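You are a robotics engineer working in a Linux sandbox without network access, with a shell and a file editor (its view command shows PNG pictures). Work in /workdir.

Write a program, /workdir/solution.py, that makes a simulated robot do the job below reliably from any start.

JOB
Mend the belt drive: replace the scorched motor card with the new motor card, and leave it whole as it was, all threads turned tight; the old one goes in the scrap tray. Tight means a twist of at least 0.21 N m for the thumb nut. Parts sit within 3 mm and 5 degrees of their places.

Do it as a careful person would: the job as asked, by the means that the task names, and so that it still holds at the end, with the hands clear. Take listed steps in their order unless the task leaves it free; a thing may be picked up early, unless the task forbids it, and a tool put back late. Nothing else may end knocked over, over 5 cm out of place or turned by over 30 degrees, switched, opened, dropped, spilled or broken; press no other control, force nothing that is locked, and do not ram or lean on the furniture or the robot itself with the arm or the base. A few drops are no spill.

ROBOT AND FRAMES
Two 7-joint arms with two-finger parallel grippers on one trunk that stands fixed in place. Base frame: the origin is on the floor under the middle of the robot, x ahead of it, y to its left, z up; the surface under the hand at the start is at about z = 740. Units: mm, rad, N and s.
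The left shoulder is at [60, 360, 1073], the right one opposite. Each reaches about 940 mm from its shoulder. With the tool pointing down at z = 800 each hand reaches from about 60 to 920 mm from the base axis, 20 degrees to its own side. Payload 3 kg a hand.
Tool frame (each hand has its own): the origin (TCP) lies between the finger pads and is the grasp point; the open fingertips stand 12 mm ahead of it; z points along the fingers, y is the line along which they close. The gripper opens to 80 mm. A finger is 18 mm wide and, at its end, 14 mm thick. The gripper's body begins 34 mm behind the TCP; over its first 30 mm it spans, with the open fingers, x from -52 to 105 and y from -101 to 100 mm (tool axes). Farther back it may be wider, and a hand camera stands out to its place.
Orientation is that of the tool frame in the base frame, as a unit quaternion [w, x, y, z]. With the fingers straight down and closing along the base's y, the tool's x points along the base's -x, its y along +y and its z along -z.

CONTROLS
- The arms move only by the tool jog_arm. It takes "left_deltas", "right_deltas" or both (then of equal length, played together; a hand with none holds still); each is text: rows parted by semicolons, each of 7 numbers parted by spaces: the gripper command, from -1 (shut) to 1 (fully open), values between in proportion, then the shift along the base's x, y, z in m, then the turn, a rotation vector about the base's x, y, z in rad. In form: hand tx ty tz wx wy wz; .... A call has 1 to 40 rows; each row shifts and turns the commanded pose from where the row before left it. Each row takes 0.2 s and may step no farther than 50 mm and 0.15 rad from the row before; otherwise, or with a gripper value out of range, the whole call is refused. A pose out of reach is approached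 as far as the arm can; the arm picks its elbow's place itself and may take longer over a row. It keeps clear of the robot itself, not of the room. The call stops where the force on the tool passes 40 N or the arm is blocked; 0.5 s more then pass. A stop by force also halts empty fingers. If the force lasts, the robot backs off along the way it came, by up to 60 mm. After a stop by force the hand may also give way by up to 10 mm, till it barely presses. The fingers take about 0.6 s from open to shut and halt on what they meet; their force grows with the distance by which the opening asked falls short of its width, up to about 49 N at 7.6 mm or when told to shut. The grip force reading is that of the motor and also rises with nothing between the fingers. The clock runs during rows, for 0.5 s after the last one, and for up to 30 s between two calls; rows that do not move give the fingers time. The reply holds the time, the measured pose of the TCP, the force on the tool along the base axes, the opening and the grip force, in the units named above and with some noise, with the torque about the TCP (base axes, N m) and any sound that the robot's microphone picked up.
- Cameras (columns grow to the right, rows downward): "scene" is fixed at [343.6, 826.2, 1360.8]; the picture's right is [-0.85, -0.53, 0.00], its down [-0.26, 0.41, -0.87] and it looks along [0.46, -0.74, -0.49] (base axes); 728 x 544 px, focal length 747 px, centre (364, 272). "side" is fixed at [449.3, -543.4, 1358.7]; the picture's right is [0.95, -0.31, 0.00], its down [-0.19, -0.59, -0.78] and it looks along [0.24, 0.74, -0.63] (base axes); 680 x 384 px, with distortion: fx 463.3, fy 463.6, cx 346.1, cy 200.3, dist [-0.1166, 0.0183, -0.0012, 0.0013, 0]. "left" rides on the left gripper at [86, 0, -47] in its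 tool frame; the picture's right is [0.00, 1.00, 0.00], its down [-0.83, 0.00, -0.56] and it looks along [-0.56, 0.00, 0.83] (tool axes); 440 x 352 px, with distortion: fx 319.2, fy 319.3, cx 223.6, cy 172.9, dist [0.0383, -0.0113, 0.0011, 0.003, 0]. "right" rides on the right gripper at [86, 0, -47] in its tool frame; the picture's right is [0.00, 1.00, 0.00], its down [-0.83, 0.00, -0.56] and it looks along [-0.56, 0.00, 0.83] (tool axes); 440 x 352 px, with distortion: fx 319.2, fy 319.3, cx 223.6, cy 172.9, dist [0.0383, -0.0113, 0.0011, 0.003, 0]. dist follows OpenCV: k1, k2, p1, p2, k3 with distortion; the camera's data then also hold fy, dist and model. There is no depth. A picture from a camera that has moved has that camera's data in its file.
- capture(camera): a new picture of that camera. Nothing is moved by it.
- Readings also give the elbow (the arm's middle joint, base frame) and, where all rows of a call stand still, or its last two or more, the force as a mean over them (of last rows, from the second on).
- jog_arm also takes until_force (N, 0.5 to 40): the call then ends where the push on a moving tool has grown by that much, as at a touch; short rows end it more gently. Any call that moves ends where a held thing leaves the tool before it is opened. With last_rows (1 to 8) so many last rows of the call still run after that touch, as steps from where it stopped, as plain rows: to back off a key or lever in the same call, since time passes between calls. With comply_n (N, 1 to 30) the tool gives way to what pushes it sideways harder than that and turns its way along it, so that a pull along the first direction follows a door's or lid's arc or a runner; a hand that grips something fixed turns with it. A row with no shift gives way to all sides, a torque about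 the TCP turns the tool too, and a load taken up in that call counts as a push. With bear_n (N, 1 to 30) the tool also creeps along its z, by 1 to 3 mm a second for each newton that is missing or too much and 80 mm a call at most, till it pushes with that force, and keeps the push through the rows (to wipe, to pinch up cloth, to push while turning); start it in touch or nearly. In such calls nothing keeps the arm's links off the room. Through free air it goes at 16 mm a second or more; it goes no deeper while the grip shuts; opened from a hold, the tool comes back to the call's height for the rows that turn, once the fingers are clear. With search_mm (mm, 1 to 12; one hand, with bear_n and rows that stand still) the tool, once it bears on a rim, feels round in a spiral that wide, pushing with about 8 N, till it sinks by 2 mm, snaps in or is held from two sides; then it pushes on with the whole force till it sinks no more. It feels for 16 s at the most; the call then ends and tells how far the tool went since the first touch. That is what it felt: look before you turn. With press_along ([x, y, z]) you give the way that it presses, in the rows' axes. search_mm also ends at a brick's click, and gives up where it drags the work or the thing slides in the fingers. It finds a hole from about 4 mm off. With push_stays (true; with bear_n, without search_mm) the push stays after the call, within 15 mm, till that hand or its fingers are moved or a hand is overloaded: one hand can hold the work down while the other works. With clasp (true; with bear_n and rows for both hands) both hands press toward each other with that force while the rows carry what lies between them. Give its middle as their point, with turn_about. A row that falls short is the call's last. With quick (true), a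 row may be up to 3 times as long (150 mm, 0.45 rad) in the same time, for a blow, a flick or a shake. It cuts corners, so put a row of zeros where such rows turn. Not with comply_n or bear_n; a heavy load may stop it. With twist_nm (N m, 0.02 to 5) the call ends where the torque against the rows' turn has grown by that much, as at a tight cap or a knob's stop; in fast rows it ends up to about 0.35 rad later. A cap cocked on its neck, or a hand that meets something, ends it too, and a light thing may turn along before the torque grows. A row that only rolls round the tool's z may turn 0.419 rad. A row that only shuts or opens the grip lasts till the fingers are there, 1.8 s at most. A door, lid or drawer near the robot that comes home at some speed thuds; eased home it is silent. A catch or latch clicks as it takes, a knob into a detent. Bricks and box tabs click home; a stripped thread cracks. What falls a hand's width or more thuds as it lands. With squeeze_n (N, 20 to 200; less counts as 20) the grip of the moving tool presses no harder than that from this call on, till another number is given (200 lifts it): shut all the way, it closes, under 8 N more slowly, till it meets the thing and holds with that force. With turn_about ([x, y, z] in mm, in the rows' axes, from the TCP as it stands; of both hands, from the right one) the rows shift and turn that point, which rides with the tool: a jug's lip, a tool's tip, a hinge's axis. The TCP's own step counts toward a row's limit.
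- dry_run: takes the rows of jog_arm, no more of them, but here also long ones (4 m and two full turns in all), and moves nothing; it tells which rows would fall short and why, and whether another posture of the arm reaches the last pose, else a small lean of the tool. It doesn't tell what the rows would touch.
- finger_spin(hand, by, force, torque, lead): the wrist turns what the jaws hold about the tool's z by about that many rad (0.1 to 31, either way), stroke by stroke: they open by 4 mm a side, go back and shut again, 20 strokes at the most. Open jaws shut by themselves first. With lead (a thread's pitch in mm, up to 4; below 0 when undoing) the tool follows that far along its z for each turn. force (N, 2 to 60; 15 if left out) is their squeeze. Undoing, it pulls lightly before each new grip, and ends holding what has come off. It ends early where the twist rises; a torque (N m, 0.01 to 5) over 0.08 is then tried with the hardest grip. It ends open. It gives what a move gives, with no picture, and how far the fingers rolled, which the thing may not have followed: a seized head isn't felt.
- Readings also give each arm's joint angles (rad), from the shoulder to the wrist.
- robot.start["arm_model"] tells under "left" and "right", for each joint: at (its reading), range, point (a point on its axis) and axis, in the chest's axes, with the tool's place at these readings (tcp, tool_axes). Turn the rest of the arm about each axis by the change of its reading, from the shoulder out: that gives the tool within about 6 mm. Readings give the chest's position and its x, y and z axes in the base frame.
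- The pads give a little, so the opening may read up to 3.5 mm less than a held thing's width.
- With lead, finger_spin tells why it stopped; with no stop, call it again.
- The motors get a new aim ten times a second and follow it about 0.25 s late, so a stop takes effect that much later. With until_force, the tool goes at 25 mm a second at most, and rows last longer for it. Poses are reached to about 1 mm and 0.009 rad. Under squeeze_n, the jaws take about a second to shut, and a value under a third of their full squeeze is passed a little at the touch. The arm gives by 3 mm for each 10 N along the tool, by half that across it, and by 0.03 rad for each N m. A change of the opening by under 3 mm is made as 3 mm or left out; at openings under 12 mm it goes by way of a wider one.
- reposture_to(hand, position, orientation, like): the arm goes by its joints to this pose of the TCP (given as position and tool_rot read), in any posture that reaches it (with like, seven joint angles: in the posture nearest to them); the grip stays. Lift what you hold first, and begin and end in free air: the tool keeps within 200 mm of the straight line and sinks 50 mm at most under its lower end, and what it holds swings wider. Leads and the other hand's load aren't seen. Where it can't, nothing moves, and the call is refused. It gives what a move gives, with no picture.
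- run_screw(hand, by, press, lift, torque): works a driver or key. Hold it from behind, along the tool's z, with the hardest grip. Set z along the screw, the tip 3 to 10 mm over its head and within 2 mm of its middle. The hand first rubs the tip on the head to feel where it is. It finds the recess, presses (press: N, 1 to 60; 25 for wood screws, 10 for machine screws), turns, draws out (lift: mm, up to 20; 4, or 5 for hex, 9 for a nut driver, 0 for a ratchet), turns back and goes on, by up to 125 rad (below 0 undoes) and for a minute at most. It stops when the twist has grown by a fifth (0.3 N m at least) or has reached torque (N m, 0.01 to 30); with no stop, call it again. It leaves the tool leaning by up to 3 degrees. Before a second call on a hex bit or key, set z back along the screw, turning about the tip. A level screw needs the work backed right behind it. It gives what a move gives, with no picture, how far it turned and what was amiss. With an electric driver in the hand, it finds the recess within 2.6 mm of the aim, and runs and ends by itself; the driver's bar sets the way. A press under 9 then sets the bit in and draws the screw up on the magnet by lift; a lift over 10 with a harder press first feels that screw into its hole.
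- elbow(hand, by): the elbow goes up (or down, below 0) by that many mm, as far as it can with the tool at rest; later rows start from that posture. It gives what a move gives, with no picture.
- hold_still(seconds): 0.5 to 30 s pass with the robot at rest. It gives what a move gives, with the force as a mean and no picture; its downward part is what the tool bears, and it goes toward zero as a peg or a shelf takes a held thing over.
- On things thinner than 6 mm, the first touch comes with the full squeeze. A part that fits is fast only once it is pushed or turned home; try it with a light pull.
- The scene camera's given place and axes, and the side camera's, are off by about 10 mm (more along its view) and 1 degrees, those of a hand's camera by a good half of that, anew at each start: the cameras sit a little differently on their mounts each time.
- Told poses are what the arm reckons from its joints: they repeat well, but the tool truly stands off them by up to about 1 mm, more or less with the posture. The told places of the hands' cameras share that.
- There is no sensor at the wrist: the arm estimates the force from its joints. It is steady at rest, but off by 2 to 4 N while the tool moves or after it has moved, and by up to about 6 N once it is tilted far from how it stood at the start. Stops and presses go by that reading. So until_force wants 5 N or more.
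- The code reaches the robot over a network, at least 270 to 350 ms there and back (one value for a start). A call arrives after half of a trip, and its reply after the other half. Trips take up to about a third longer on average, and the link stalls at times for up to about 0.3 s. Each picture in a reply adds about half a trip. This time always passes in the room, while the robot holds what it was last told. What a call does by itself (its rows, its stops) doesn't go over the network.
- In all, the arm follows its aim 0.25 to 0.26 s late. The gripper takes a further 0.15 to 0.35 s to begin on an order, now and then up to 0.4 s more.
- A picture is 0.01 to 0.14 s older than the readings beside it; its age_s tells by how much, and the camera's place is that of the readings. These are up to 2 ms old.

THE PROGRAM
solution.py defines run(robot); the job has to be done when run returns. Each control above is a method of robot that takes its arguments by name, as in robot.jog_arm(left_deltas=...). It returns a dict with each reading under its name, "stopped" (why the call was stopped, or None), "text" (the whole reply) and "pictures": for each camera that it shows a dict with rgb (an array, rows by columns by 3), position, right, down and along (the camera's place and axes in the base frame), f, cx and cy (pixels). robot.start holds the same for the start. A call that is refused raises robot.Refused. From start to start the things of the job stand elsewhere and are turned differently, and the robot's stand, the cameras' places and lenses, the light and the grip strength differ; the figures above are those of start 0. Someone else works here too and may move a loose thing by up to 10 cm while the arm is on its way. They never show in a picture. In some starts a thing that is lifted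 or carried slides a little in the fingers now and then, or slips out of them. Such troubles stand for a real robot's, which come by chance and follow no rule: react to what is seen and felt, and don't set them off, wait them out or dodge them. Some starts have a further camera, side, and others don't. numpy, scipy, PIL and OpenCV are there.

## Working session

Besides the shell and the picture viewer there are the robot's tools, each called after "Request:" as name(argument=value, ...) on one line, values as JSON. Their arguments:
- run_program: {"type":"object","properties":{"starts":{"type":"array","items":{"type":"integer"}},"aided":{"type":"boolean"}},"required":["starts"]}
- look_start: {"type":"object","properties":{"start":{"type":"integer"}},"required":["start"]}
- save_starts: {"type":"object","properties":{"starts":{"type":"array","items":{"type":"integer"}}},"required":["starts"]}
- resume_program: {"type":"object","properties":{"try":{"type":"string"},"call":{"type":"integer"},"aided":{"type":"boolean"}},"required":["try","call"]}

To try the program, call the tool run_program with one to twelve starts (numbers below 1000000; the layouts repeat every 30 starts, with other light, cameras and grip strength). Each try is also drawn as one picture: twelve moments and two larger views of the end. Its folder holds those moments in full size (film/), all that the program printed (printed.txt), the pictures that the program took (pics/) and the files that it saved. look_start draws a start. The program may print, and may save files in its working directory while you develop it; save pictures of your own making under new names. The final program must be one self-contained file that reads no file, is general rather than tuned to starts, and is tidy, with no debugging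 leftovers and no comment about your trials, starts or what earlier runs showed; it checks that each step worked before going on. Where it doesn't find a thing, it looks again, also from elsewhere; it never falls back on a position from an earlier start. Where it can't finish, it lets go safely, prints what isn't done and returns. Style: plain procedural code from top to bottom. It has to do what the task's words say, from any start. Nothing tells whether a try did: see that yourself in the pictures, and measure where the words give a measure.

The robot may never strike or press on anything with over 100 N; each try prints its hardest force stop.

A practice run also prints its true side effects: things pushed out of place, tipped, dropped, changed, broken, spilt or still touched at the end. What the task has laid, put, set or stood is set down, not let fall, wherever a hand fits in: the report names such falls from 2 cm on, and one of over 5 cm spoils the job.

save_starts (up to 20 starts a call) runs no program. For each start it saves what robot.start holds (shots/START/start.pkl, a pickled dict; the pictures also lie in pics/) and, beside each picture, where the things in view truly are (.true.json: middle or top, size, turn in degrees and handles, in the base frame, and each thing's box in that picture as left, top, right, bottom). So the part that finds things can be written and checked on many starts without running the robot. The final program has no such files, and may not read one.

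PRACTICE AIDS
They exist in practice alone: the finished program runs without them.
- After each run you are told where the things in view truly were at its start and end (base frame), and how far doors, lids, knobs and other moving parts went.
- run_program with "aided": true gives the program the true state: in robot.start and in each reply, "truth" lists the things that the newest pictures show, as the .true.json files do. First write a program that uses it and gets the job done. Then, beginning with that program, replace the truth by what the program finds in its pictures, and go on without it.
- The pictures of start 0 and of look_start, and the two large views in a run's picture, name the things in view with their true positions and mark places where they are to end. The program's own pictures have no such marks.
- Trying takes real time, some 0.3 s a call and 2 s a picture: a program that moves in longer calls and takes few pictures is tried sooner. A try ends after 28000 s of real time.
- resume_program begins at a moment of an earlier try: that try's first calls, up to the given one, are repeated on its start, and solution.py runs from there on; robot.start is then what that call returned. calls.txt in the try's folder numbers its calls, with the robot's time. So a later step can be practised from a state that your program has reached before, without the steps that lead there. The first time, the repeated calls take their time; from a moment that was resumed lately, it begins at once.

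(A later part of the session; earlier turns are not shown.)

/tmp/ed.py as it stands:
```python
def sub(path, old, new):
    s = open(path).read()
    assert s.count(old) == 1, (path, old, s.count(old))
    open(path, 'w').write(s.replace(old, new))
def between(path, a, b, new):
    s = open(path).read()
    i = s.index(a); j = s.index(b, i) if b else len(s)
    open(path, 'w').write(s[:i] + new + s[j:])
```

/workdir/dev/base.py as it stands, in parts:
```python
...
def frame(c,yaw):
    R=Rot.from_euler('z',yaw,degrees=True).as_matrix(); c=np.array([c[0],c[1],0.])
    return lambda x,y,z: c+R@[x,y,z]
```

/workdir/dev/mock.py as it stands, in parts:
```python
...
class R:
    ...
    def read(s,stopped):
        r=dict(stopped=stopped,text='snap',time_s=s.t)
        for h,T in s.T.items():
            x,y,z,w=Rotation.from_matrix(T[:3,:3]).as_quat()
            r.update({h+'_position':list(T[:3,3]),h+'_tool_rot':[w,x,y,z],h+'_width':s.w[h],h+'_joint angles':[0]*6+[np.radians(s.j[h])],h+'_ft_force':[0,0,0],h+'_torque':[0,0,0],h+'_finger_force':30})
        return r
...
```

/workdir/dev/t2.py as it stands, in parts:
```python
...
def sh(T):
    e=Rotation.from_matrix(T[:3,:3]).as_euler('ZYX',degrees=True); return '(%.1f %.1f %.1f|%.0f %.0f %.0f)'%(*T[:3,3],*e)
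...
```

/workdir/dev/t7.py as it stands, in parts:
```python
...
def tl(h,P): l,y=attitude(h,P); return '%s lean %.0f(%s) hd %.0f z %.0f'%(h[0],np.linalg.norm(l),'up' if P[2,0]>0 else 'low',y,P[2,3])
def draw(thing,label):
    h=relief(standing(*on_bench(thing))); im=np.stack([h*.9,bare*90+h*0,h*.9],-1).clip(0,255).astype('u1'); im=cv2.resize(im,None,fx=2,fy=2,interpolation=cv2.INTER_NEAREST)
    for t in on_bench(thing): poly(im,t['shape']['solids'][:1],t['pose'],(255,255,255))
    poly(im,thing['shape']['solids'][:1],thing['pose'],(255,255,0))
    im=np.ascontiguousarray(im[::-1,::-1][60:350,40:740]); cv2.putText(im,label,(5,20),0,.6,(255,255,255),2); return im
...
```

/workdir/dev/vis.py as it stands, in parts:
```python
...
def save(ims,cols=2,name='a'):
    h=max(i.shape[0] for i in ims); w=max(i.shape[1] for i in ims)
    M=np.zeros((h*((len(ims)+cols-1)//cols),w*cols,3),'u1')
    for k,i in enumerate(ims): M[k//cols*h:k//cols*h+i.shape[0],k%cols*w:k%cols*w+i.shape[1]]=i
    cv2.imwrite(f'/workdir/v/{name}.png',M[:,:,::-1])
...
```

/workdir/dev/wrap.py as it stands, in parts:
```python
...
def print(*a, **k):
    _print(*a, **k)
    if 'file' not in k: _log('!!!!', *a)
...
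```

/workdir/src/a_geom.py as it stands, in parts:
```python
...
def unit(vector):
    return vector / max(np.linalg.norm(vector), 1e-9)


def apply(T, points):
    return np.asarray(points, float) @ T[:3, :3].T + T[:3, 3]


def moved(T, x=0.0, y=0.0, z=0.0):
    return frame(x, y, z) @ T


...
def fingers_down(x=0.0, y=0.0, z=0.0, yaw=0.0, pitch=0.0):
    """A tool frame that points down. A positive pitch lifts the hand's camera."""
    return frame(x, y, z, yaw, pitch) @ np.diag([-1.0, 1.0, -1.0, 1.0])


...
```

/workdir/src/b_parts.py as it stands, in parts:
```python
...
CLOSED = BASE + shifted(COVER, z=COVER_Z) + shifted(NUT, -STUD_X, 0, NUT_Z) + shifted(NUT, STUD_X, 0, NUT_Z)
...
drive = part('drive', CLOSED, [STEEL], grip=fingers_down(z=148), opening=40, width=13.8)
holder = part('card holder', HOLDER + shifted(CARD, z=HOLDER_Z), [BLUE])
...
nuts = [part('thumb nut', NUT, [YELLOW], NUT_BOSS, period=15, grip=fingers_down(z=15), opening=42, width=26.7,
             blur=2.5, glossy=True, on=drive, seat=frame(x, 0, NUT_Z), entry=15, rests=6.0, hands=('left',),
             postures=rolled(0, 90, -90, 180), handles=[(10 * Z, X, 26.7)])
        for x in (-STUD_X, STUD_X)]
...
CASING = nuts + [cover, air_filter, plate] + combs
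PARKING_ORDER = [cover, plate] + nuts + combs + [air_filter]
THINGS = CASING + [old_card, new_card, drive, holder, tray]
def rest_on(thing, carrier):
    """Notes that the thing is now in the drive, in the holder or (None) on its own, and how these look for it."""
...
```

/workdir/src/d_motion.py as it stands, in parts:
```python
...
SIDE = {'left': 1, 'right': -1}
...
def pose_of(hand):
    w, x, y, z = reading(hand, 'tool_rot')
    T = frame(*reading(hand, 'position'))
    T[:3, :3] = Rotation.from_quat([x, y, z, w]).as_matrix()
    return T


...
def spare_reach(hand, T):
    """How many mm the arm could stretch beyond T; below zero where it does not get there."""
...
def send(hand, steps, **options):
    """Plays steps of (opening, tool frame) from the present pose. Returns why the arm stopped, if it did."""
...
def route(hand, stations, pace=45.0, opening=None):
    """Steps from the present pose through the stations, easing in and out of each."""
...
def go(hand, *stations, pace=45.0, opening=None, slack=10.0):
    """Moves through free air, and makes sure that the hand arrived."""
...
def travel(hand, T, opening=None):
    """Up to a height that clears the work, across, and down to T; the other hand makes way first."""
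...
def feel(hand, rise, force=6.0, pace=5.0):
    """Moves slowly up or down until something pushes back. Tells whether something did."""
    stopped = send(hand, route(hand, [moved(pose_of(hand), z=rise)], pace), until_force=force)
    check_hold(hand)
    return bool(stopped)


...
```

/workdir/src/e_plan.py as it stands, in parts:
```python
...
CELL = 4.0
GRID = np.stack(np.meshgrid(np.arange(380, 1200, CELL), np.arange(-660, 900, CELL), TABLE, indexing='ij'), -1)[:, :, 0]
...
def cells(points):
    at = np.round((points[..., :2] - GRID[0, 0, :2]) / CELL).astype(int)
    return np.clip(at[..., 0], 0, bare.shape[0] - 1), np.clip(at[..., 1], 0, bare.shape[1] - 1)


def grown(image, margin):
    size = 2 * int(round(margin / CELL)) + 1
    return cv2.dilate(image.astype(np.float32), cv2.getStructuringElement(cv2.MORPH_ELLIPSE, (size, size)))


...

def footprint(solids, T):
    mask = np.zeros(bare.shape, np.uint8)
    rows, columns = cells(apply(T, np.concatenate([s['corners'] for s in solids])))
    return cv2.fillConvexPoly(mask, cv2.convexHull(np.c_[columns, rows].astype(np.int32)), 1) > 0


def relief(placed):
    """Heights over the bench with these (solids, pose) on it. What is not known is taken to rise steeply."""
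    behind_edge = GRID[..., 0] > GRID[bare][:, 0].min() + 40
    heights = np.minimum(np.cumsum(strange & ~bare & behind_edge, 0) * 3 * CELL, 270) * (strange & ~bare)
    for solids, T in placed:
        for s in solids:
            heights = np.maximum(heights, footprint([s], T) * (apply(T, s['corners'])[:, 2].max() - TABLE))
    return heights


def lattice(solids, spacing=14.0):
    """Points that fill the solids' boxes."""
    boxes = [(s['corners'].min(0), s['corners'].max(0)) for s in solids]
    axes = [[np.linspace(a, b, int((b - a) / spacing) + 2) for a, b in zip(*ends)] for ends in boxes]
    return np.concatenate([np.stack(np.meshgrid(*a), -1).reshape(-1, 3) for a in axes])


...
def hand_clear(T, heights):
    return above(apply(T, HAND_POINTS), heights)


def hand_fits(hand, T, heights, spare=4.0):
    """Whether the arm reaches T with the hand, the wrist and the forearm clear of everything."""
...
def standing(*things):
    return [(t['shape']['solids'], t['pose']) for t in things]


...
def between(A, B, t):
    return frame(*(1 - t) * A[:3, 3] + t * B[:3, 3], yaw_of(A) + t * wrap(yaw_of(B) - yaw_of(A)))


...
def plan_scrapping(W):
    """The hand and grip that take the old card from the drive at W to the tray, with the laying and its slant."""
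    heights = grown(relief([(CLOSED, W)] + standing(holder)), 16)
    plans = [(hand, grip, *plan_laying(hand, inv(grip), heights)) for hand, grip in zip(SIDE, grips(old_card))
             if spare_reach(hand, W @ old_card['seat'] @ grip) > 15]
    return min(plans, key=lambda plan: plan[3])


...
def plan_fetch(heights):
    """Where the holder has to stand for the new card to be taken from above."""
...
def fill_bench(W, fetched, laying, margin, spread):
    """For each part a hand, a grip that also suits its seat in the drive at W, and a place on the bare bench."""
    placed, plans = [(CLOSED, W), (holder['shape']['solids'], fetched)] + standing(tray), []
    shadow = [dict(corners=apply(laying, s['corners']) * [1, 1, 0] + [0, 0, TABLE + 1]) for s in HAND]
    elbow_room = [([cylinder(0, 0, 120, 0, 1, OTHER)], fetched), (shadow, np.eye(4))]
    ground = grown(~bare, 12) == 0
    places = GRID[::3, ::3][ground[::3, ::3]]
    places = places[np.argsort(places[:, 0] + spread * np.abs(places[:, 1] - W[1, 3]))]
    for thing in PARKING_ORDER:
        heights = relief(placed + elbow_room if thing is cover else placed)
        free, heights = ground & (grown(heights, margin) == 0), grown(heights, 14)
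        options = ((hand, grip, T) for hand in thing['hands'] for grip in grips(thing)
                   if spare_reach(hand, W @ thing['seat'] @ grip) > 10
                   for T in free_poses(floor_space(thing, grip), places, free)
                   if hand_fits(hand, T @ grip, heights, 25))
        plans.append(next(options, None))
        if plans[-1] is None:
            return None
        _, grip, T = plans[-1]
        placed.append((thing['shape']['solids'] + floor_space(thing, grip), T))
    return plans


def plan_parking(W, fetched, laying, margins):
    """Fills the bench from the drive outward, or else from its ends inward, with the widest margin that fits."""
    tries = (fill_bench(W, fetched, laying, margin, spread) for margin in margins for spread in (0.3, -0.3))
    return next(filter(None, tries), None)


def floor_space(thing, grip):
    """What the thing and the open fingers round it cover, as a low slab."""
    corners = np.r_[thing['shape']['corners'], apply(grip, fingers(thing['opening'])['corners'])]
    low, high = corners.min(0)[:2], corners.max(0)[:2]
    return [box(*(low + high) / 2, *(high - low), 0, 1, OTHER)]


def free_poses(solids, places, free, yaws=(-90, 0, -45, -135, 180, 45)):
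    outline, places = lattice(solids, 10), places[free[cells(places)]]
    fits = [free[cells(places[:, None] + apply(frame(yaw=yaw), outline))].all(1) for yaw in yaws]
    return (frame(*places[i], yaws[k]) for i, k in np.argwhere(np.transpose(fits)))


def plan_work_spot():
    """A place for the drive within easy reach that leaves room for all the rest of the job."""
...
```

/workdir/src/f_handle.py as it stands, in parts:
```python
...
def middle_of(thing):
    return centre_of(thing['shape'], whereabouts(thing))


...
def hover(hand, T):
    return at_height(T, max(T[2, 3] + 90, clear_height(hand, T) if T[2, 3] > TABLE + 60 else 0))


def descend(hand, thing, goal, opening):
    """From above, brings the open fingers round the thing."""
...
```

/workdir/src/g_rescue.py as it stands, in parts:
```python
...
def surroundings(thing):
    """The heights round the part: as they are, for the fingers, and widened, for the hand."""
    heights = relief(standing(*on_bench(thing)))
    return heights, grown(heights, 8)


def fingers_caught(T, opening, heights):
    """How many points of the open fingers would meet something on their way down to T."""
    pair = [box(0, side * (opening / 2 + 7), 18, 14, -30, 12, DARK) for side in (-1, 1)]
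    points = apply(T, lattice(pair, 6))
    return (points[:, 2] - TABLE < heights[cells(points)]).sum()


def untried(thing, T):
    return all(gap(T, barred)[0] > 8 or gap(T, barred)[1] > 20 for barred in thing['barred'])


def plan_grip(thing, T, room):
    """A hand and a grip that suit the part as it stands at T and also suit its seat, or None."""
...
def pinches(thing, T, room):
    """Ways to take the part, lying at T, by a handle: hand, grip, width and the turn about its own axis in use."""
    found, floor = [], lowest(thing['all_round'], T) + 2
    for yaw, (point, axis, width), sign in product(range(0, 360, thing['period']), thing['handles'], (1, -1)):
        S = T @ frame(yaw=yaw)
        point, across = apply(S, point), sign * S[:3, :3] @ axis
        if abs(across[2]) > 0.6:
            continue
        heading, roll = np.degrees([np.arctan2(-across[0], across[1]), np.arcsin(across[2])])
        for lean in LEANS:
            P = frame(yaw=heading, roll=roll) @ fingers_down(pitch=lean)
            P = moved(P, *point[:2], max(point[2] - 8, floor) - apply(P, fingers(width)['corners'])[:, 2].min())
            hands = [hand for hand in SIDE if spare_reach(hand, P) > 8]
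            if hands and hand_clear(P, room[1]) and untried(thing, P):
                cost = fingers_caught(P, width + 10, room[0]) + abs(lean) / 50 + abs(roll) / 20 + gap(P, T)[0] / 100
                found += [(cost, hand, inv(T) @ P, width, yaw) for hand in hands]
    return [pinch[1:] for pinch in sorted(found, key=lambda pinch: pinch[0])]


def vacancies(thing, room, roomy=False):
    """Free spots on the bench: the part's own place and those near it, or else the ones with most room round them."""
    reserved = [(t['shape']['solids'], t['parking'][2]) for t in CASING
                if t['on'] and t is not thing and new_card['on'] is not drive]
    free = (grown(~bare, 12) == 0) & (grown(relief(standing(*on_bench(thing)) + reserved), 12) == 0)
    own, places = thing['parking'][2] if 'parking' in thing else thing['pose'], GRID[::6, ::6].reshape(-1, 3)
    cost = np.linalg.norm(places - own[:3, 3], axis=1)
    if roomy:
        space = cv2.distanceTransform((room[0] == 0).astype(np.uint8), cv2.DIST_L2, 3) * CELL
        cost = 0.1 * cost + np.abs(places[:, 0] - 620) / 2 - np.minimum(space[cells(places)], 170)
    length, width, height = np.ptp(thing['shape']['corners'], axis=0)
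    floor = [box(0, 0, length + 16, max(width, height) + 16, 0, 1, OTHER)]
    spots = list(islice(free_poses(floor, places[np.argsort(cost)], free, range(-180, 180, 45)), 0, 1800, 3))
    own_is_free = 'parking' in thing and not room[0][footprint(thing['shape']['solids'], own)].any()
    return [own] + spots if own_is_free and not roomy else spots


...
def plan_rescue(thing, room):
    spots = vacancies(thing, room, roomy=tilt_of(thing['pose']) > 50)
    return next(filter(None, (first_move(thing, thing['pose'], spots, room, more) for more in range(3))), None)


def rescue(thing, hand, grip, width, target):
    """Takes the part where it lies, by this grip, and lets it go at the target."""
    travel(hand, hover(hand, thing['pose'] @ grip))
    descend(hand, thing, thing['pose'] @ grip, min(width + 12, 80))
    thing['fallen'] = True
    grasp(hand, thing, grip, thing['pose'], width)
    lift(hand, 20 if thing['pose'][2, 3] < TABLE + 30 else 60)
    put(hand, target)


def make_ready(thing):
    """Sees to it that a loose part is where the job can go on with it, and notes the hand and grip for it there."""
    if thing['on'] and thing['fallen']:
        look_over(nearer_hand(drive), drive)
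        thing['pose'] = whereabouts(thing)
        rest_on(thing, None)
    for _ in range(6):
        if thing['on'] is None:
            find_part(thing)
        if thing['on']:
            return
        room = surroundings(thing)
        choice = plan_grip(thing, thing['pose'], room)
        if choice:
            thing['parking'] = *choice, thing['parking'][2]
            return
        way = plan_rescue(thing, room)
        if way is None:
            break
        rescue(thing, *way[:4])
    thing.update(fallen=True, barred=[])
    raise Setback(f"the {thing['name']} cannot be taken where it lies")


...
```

View /workdir/v/b0.png

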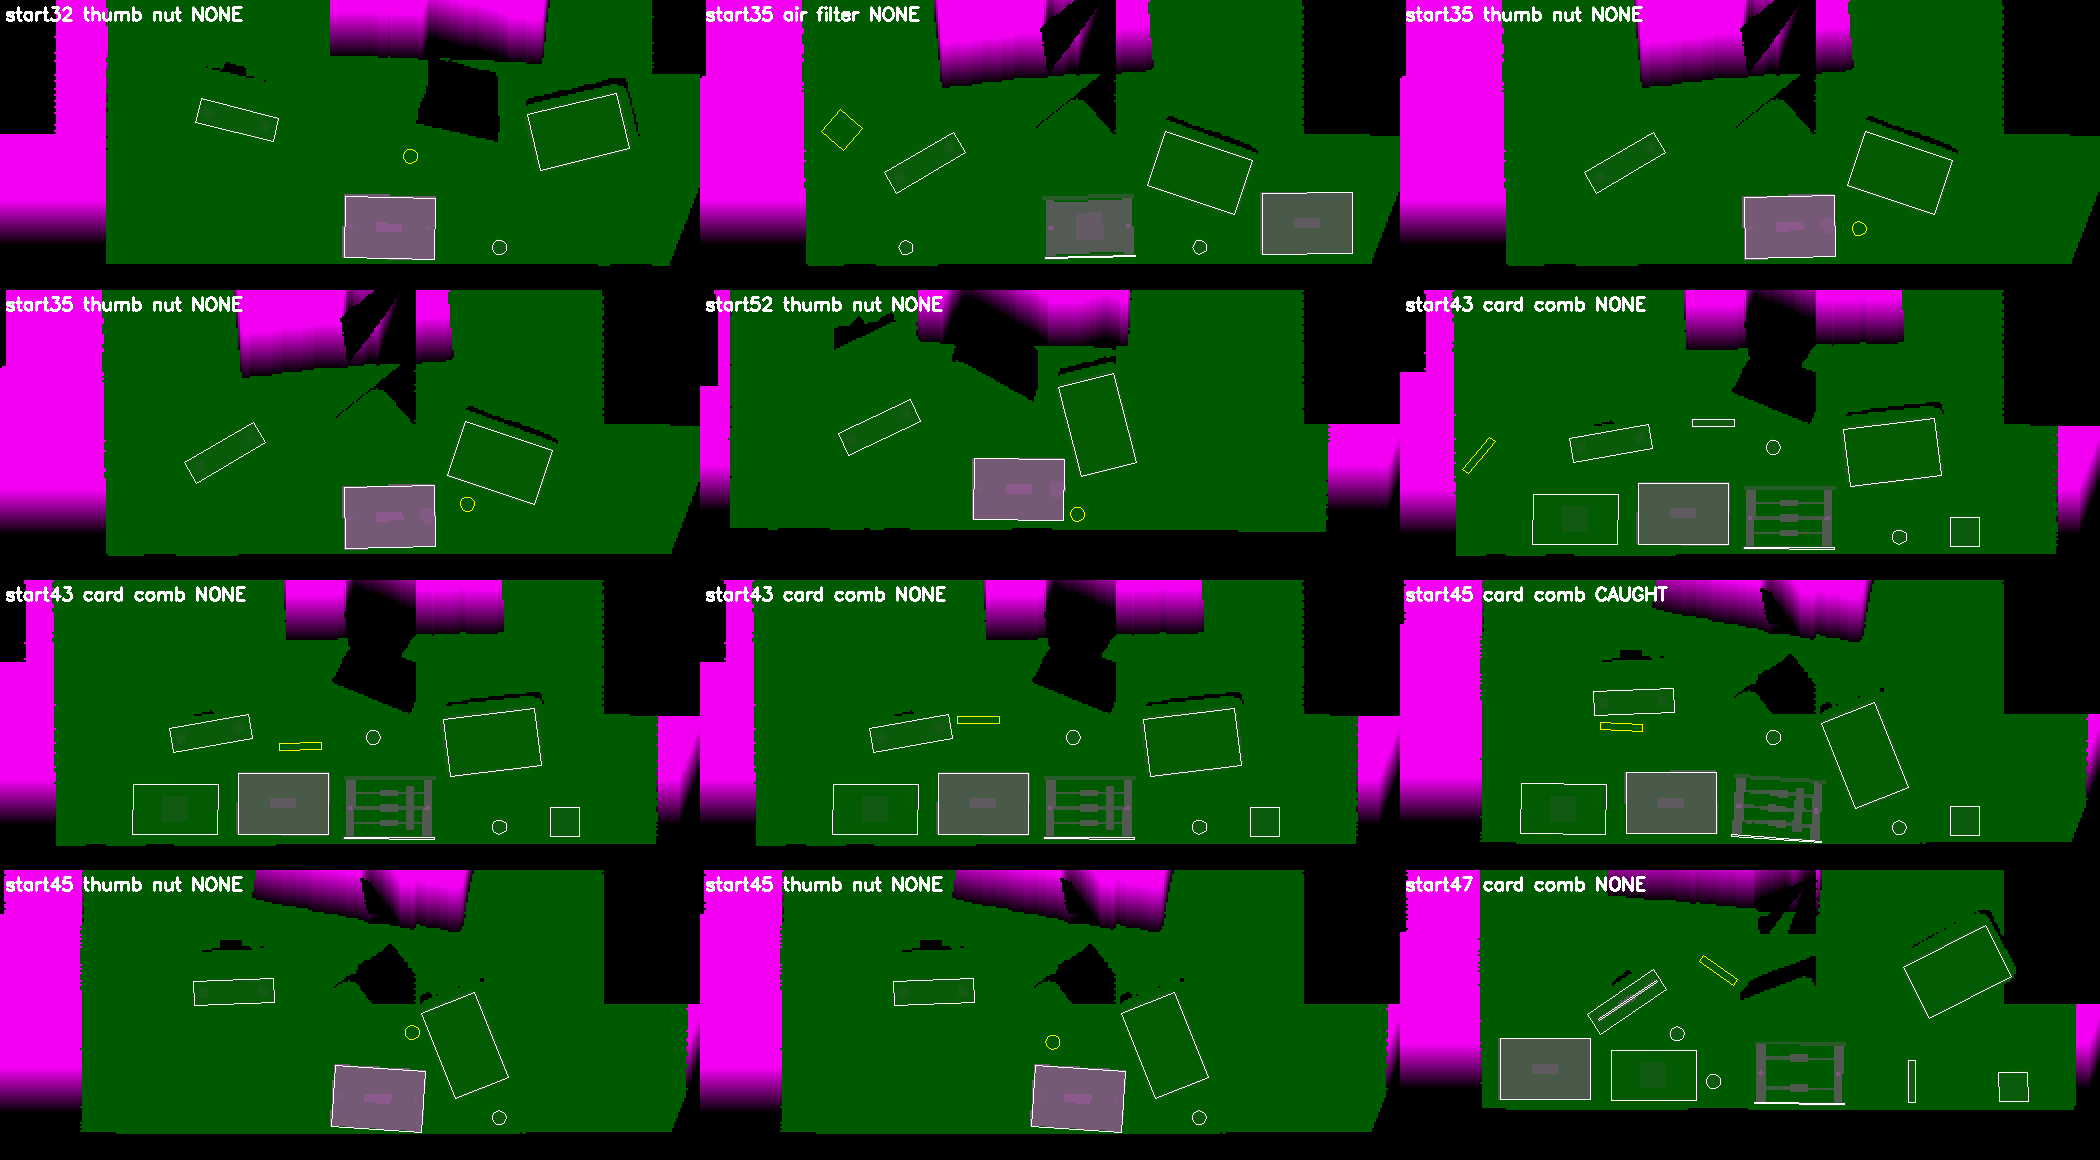

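View /workdir/v/b1.png

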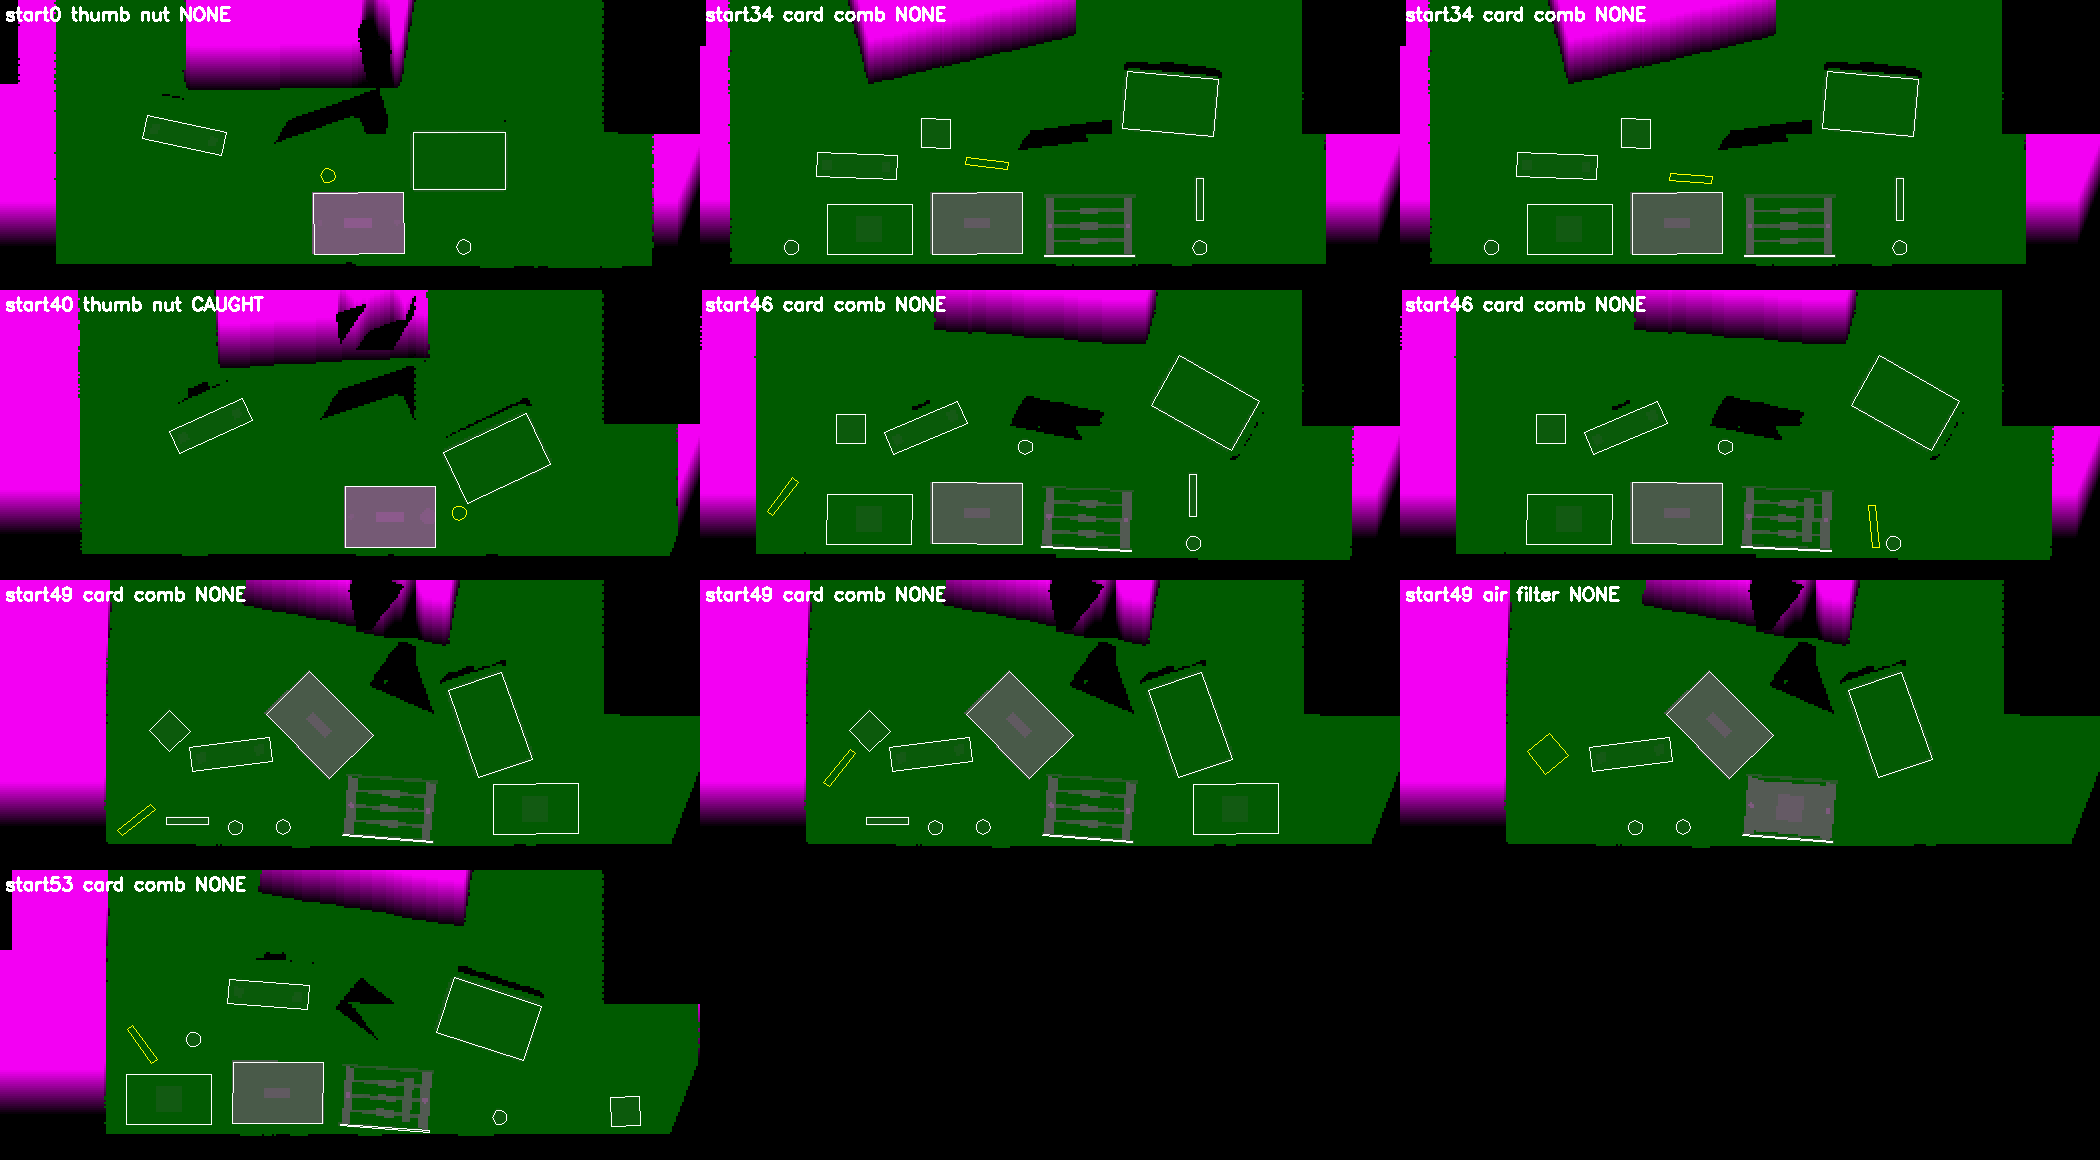

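```bash
cd /workdir && ls shots/3/pics; python - <<'E'
from PIL import Image
import numpy as np
ims=[Image.open(f'shots/{s}/pics/000_scene.png').convert('RGB').resize((485,362)) for s in range(0,16)]
W=Image.new('RGB',(485*4,362*4))
for i,m in enumerate(ims): W.paste(m,(485*(i%4),362*(i//4)))
W.save('v/a.png')
E
```

```text
000_left.json
000_left.png
000_left.true.json
000_right.json
000_right.png
000_right.true.json
000_scene.json
000_scene.png
000_scene.true.json
000_side.json
000_side.png
000_side.true.json
```

View /workdir/v/a.png

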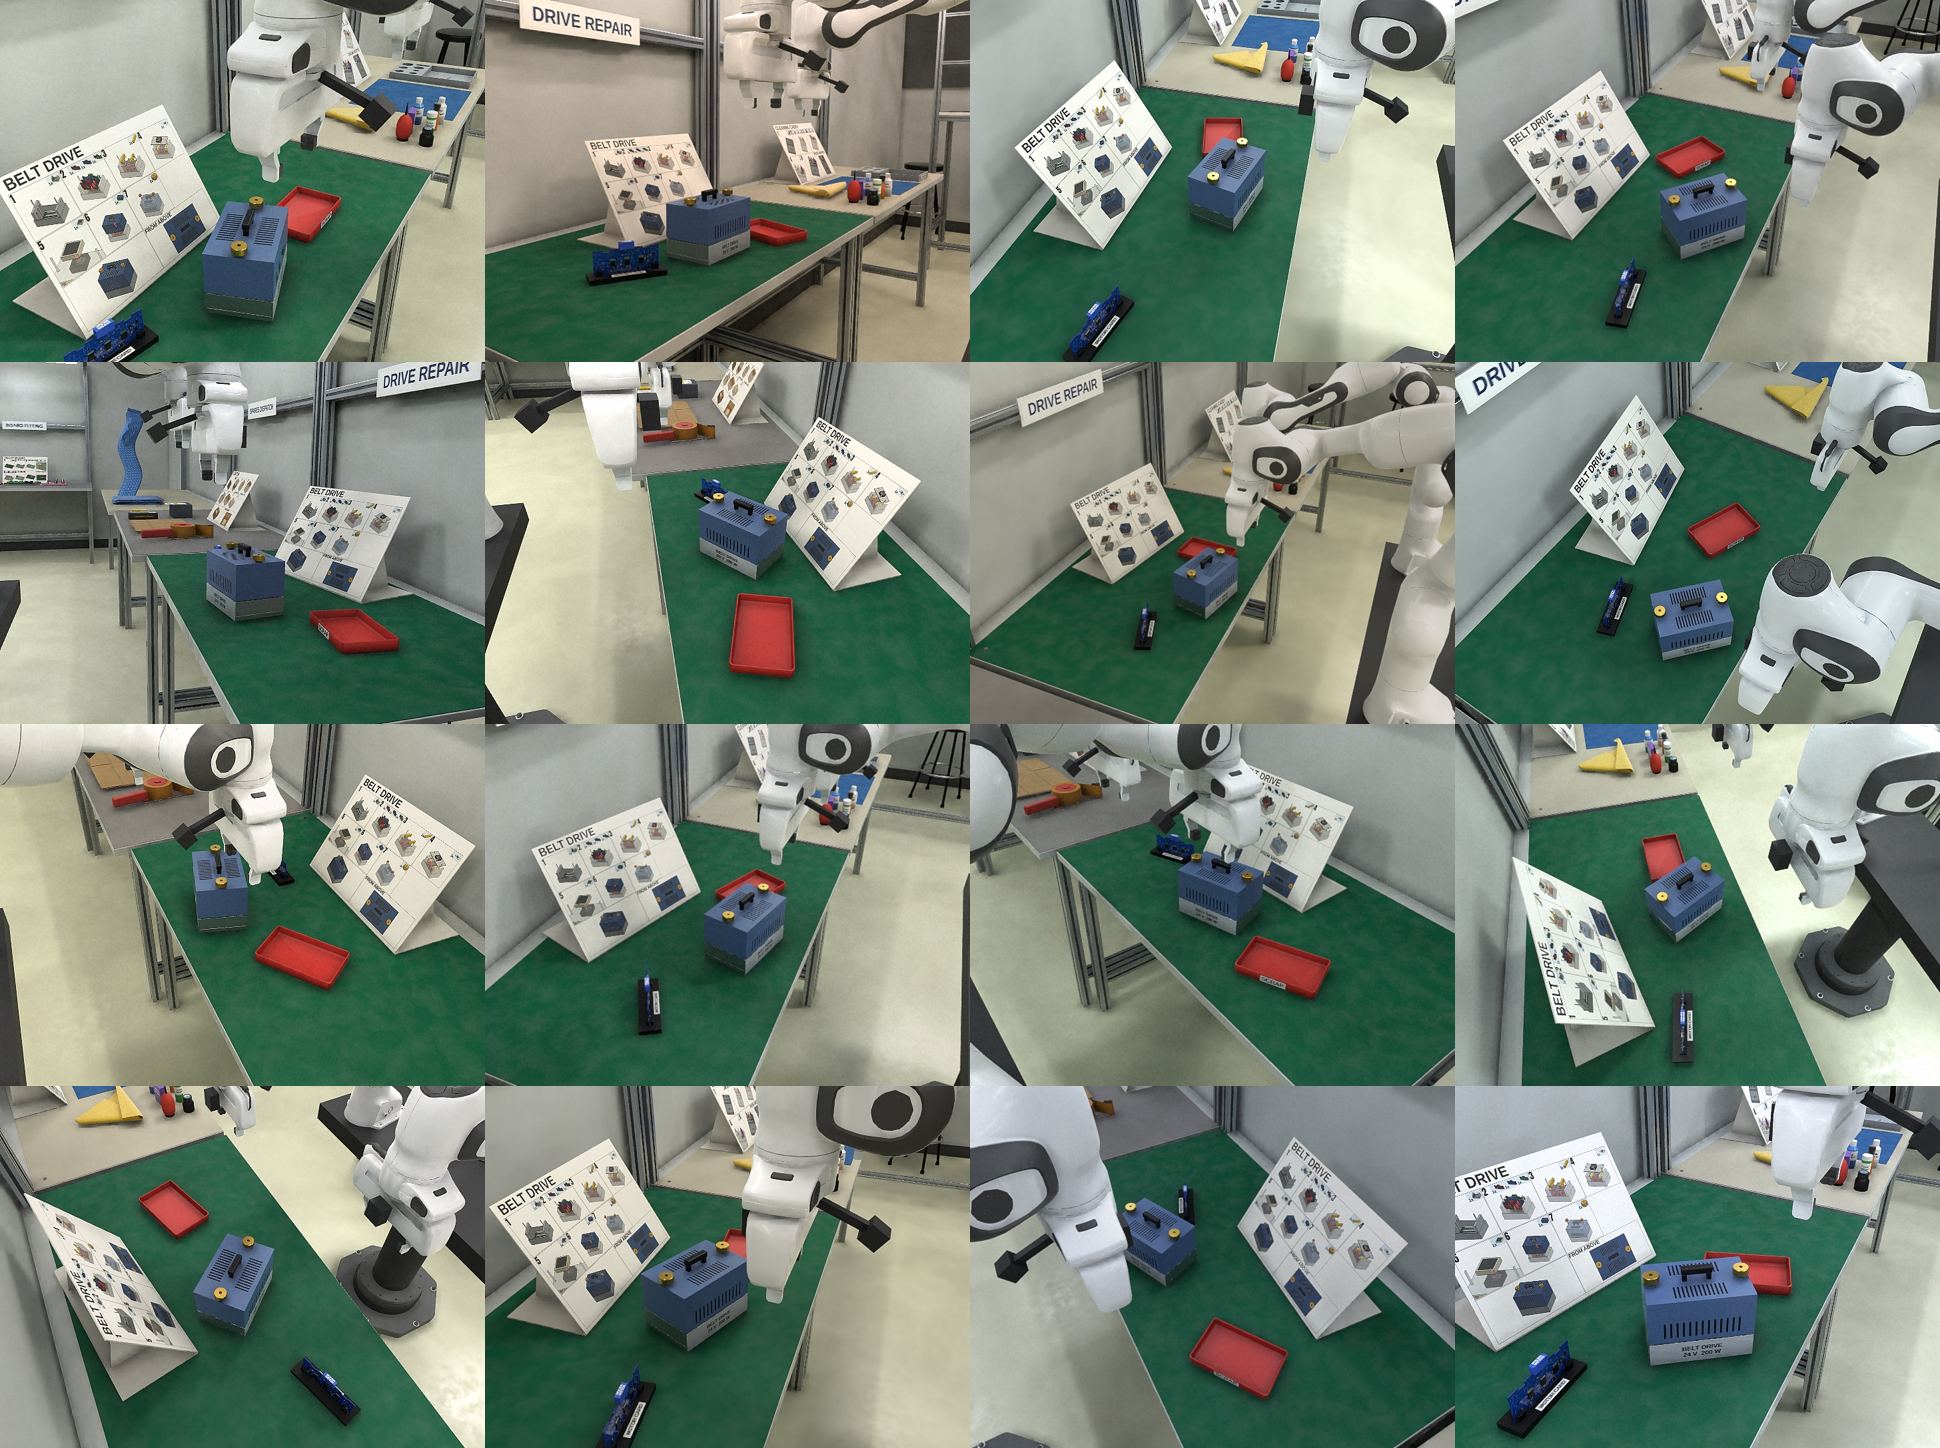

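```bash
cd /workdir && cp -r src dev/src_bak5 && python - <<'E'
exec(open('/tmp/ed.py').read())
between('src/e_plan.py','def relief(placed):','    for solids, T in placed:','''def relief(placed):
    """Heights over the bench with these (solids, pose) on it. Off its edges, what is not known rises steeply."""
    (front, right), (_, left) = np.percentile(GRID[bare][::7, :2], (0.3, 99.7), axis=0)
    x, y = GRID[..., 0], GRID[..., 1]
    unknown = strange & ~bare & (x > front + 40) & (np.abs(y - right + 35) > 55) & (np.abs(y - left - 35) > 55)
    heights = np.minimum(np.cumsum(unknown, 0) * 3 * CELL, 270) * unknown
''')
sub('src/e_plan.py','''def footprint(solids, T):''','''def distance_to(mask):
    return cv2.distanceTransform((~mask).astype(np.uint8), cv2.DIST_L2, 3) * CELL


def footprint(solids, T):''')
sub('src/e_plan.py','''    places = places[np.argsort(places[:, 0] + spread * np.abs(places[:, 1] - W[1, 3]))]
    for thing in PARKING_ORDER:
        heights = relief(placed + elbow_room if thing is cover else placed)
''','''    for thing in PARKING_ORDER:
        heights = relief(placed + elbow_room if thing is cover else placed)
        cost = places[:, 0] + spread * np.abs(places[:, 1] - W[1, 3])
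        if thing is not cover and thing is not plate:  # small parts want room for the hand all round them
            cost -= 2 * np.minimum(distance_to(heights > 90)[cells(places)], 180)
''')
sub('src/e_plan.py',"for T in free_poses(floor_space(thing, grip), places, free)","for T in free_poses(floor_space(thing, grip), places[np.argsort(cost)], free)")
sub('src/g_rescue.py','''        space = cv2.distanceTransform((room[0] == 0).astype(np.uint8), cv2.DIST_L2, 3) * CELL
        cost = 0.1 * cost + np.abs(places[:, 0] - 620) / 2 - np.minimum(space[cells(places)], 170)
''','''        cost = 0.1 * cost + np.abs(places[:, 0] - 620) / 2 - np.minimum(distance_to(room[0] > 0)[cells(places)], 170)
''')
sub('src/g_rescue.py','''            hands = [hand for hand in SIDE if spare_reach(hand, P) > 8]
            if hands and hand_clear(P, room[1]) and untried(thing, P):
''','''            hands = [hand for hand in SIDE if hand_fits(hand, P, room[1], 8)]
            if hands and untried(thing, P) and not fingers_caught(P, width + 4, room[0]):
''')
sub('src/g_rescue.py',"fingers_caught(P, width + 10, room[0]) + abs","fingers_caught(P, width + 14, room[0]) + abs")
sub('src/g_rescue.py','''    travel(hand, hover(hand, thing['pose'] @ grip))
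    descend(hand, thing, thing['pose'] @ grip, min(width + 12, 80))
''','''    goal = thing['pose'] @ grip
    travel(hand, hover(hand, goal))
    descend(hand, thing, goal, width + (6 if fingers_caught(goal, width + 12, surroundings(thing)[0]) else 12))
''')
sub('src/g_rescue.py','''def make_ready(thing):''','''def plan_drag(thing, room):
    """A hand, a tool frame with its shut fingertips on the part, and a shift that brings the part into the open."""
    shape, T = thing['all_round'], thing['pose']
    outline, top = apply(T, lattice(shape['solids'][:1], 6)), apply(T, shape['corners'])[:, 2].max()
    ground = (grown(~bare, 8) == 0) | (grown(footprint(shape['solids'], T), 12) > 0)
    blocked, tall = (room[0] > 0) & ~footprint(shape['solids'], T), distance_to(room[0] > 45)
    shifts = [apply(frame(yaw=a), length * X) for length in (50, 90, 130) for a in range(0, 360, 20)]
    shifts.sort(key=lambda s: 0.3 * np.linalg.norm(s) + 0.3 * s[0] - min(tall[cells(middle_of(thing) + s)], 130))
    for shift in shifts:
        swept = cells(outline + np.linspace(0, 1, 12)[:, None, None] * shift)
        if blocked[swept].any() or not ground[swept].all():
            continue
        touch = np.r_[middle_of(thing)[:2] + 5 * unit(shift)[:2], top]
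        presses = (fingers_down(*touch, yaw, lean) @ frame(9 * np.sign(lean), 0, -12)
                   for lean in LEANS for yaw in range(0, 360, 15))
        ways = ((hand, P, shift) for P in presses for hand in SIDE if untried(thing, P)
                and all(hand_fits(hand, moved(P, *t * shift), room[1]) for t in (0, 0.5, 1))
                and not any(fingers_caught(moved(P, *t * shift), 0, room[0]) for t in (0, 0.5, 1)))
        way = next(ways, None)
        if way and pinches(thing, moved(T, *shift), room):
            return way
    return None


def drag(thing, hand, start, shift):
    """Presses the shut fingertips on the part's top and slides it along the bench."""
    travel(hand, hover(hand, start), 0)
    go(hand, moved(start, z=15), pace=20)
    thing['fallen'] = True
    thing['barred'].append(start)
    if feel(hand, -20, pace=1.6):
        send(hand, route(hand, [moved(pose_of(hand), *shift)], 6), bear_n=8, press_along=[0, 0, -1])
        thing['pose'] = moved(thing['pose'], *shift)
    go(hand, moved(pose_of(hand), z=40), pace=15)


def make_ready(thing):''')
sub('src/g_rescue.py','''        way = plan_rescue(thing, room)
        if way is None:
            break
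        rescue(thing, *way[:4])
''','''        if way := plan_rescue(thing, room):
            rescue(thing, *way[:4])
        elif way := plan_drag(thing, room):
            drag(thing, *way)
        else:
            break
''')
E
cat dev/base.py | head -20; cat dev/build.sh; head -12 dev/s3.py
cat > dev/t8.py <<'E'
# Monte Carlo of displacements after planning the bench anew
exec(open('/workdir/dev/t7.py').read())
from collections import Counter
half=int(sys.argv[1]); N=int(sys.argv[2]); rng=np.random.default_rng(half+int(sys.argv[3]) if len(sys.argv)>3 else half)
runs=sorted(set(p.split('/')[-2] for p in glob.glob('/workdir/runs/0[12]*/state01.pkl')),reverse=True); seen=set(); ims=[]; lay=[]; stats={}; n=0
for run in runs:
    s=int(run.split('start')[1])%30
    if s in seen: continue
    seen.add(s); n+=1
    if n%2!=half: continue
    st(run,1); W=plan_work_spot(); F=plan_fetch(grown(relief([(CLOSED,W)]+standing(tray)),10)); drive['pose']=W; holder['pose']=F
    plans=plan_parking(W,F,plan_scrapping(W)[2],(32,16,10,6))
    def reset():
        for t in THINGS: t['barred']=[]; t['fallen']=False
        for t,p in zip(PARKING_ORDER,plans): t['parking']=p; t['pose']=p[2]; rest_on(t,None)
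        rest_on(old_card,None); rest_on(new_card,drive)
    reset(); lay.append(draw(nuts[0],run+' '+''.join(p[0][0] for p in plans)))
    for i,thing in enumerate(CASING[::-1]):
      for rep in range(N if thing is not cover else 1):
        reset()
        for t in CASING[::-1][:i]: rest_on(t,drive)
        room=surroundings(thing); free=(grown(~bare,12)==0)&(grown(room[0],8)==0); P0=thing['pose']
        for _ in range(200):
            a=rng.uniform(0,6.283); d=rng.uniform(50,100); T=moved(P0,d*np.cos(a),d*np.sin(a))@frame(yaw=rng.uniform(-10,10))
            if free[footprint(thing['shape']['solids'],T)].all(): break
        else: continue
        thing['pose']=T; res=''; t0=time.time()
        for k in range(5):
            if plan_grip(thing,thing['pose'],room): res+='ok'; break
            if way:=plan_rescue(thing,room): thing['pose']=way[-1]; res+='r'
            elif way:=plan_drag(thing,room): thing['pose']=moved(thing['pose'],*way[2]); res+='d'; print('   drag',tl(*way[:2]),way[2].round())
            else: res+='NONE'; break
        stats.setdefault(thing['name'],[]).append(res)
        if 'd' in res or not res.endswith('ok'): print(run,thing['name'],res,sh(T),'%.1fs'%(time.time()-t0),flush=True)
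        if not res.endswith('ok'): thing['pose']=T; ims.append(draw(thing,'%s %s %s'%(run[4:],thing['name'],res)))
for k,v in stats.items(): print(k,dict(Counter(v)))
import shutil
if ims: save(ims[:12],3); shutil.copy('/workdir/v/a.png',f'/workdir/v/b{half}.png')
save(lay,3); shutil.copy('/workdir/v/a.png',f'/workdir/v/c{half}.png')
E
(timeout 550 python dev/t8.py 0 2 > /tmp/m0.txt 2>&1 &); timeout 550 python dev/t8.py 1 2 > /tmp/m1.txt 2>&1; sleep 20; cat /tmp/m0.txt /tmp/m1.txt
```

```text
import numpy as np, cv2, pickle, json, time
T0=time.time()
from scipy.spatial.transform import Rotation as Rot
np.set_printoptions(precision=2,suppress=True,linewidth=200)
S={}
def init(robot,grip=(1,1)):
    S['robot']=robot; S['last']=robot.start; S['grip']={'left':grip[0],'right':grip[1]}; S['n']=0; S['truth']={}
    if 'left_position' not in robot.start: S['last']=robot.hold_still(seconds=0.5)
    note(robot.start)
    S['cmd']={h:pose(h) for h in('left','right')}
def note(r):
    if 'left_position' in r: S['last']=r
    for t in r.get('truth',[]) or []:
        if isinstance(t,dict): S['truth'].setdefault(t['name'],[]).append(t)
    return r
def pose(h):
    r=S['last']; q=r[h+'_tool_rot']
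    return np.array(r[h+'_position'],float), Rot.from_quat([q[1],q[2],q[3],q[0]]).as_matrix()
def down(yaw,pitch=0,roll=0):
    return Rot.from_euler('ZYX',[yaw,pitch,roll],degrees=True).as_matrix()@np.diag([-1.,1,-1])
cd /workdir; cat src/[a-h]_*.py dev/wrap.py "$@" > solution.py; python -c "exec(open('solution.py').read())"
exec(open('/workdir/dev/s1.py').read())
Mc=model(CLOSED); Mh=model(HOLDER+shifted(CARD,z=5)); Mt=model(TRAY)
def tr(s):
    T={}
    for f in glob.glob(f'/workdir/shots/{s%30}/pics/*.true.json'):
        for t in json.load(open(f))['things']: T[t['name']]=t
    return T
def err(T,t,per=180):
    c=t.get('centre',t.get('top')); return '%5.1f %5.1f %5.1f'%(T[0,3]-c[0],T[1,3]-c[1],wrap(yaw_of(T)-t['yaw'],per)) if T is not None else 'None'
def seek(views,M,cols,z,area,per=180):
    best=None,-1
    for v in views:
021_start53 card comb NONE (962.2 477.4 740.0|-37 0 0) 2.8s
   drag r lean 30(up) hd 75 z 774 [-16.  89.   0.]
021_start49 card comb dok (625.3 -275.2 740.0|-83 0 0) 0.7s
   drag r lean 0(low) hd -75 z 771 [-9. 49.  0.]
021_start49 card comb dok (618.6 -241.2 740.0|-88 0 0) 0.7s
   drag r lean 23(low) hd 90 z 774 [ 16. -89.   0.]
021_start47 card comb dok (657.7 -107.6 740.0|-89 0 0) 0.8s
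   drag l lean 23(low) hd -90 z 772 [-100.   84.    0.]
021_start47 thumb nut dok (733.2 155.8 740.0|-7 0 0) 3.4s
021_start47 thumb nut NONE (759.6 101.0 740.0|2 0 0) 3.0s
   drag l lean 15(up) hd -165 z 773 [-50.   0.   0.]
021_start45 card comb dok (830.6 590.6 740.0|9 0 0) 0.5s
   drag l lean 0(low) hd -180 z 766 [47. 17.  0.]
021_start45 air filter dok (754.4 115.8 740.0|-171 0 0) 0.3s
   drag l lean 30(up) hd -180 z 769 [ 38. -32.   0.]
021_start45 air filter drok (834.6 222.7 740.0|176 0 0) 0.4s
   drag l lean 0(low) hd -180 z 771 [50.  0.  0.]
021_start43 card comb drok (760.5 564.3 740.0|-98 0 0) 0.6s
017_start41 card comb NONE (954.8 478.3 740.0|-86 0 0) 2.5s
   drag r lean 0(low) hd 90 z 771 [-45. -78.   0.]
017_start41 card comb dok (701.1 -121.7 740.0|-94 0 0) 0.7s
   drag l lean 0(low) hd -195 z 771 [ 47. -17.   0.]
017_start32 card comb dok (768.3 233.4 740.0|176 0 0) 1.2s
   drag l lean 30(up) hd -195 z 774 [-85. -31.   0.]
017_start32 card comb drok (884.9 194.8 740.0|178 0 0) 2.3s
   drag r lean 0(low) hd 90 z 771 [-25. -43.   0.]
017_start32 card comb dok (671.1 -124.7 740.0|-81 0 0) 1.3s
card comb {'ok': 23, 'NONE': 2, 'rok': 6, 'dok': 7, 'drok': 2}
air filter {'ok': 13, 'rok': 5, 'dok': 1, 'drok': 1}
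cover {'ok': 10}
thumb nut {'ok': 25, 'rok': 13, 'dok': 1, 'NONE': 1}
fan plate {'ok': 11, 'rok': 2}
   drag l lean 30(up) hd -195 z 769 [-50.   0.   0.]
021_start54 air filter drok (887.8 283.3 740.0|-38 0 0) 0.6s
   drag l lean 15(up) hd -180 z 768 [ 69. -58.   0.]
021_start54 air filter drok (759.4 217.3 740.0|-38 0 0) 0.7s
021_start50 card comb NONE (954.7 540.8 740.0|-82 0 0) 3.6s
   drag l lean 30(up) hd -180 z 774 [-50.   0.   0.]
021_start50 card comb dok (903.7 336.5 740.0|-42 0 0) 0.5s
   drag l lean 0(low) hd -180 z 766 [ 25. -43.   0.]
021_start40 air filter dok (758.1 148.0 740.0|172 0 0) 0.4s
   drag l lean 30(up) hd -165 z 774 [-90.   0.   0.]
020_start0 card comb dok (859.2 618.4 740.0|10 0 0) 0.6s
020_start0 air filter NONE (742.5 49.3 740.0|-172 0 0) 0.6s
020_start0 air filter NONE (742.3 157.0 740.0|-171 0 0) 0.8s
   drag l lean 15(up) hd -195 z 768 [  9. -49.   0.]
017_start52 air filter drok (840.1 318.1 740.0|-178 0 0) 0.4s
   drag l lean 42(up) hd -180 z 774 [-47.  17.   0.]
017_start37 card comb dok (937.7 414.1 740.0|-41 0 0) 0.7s
   drag l lean 30(up) hd -195 z 774 [-50.   0.   0.]
017_start37 card comb dok (916.8 325.8 740.0|-41 0 0) 0.7s
017_start37 thumb nut NONE (604.8 -100.8 740.0|4 0 0) 4.7s
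   drag r lean 0(low) hd 75 z 771 [  9. -49.   0.]
017_start34 card comb dok (636.4 -134.0 740.0|-81 0 0) 1.3s
card comb {'rok': 9, 'ok': 25, 'NONE': 1, 'dok': 5}
fan plate {'ok': 16}
air filter {'drok': 3, 'ok': 9, 'rok': 5, 'dok': 1, 'NONE': 2}
cover {'ok': 10}
thumb nut {'rok': 20, 'ok': 19, 'NONE': 1}
```

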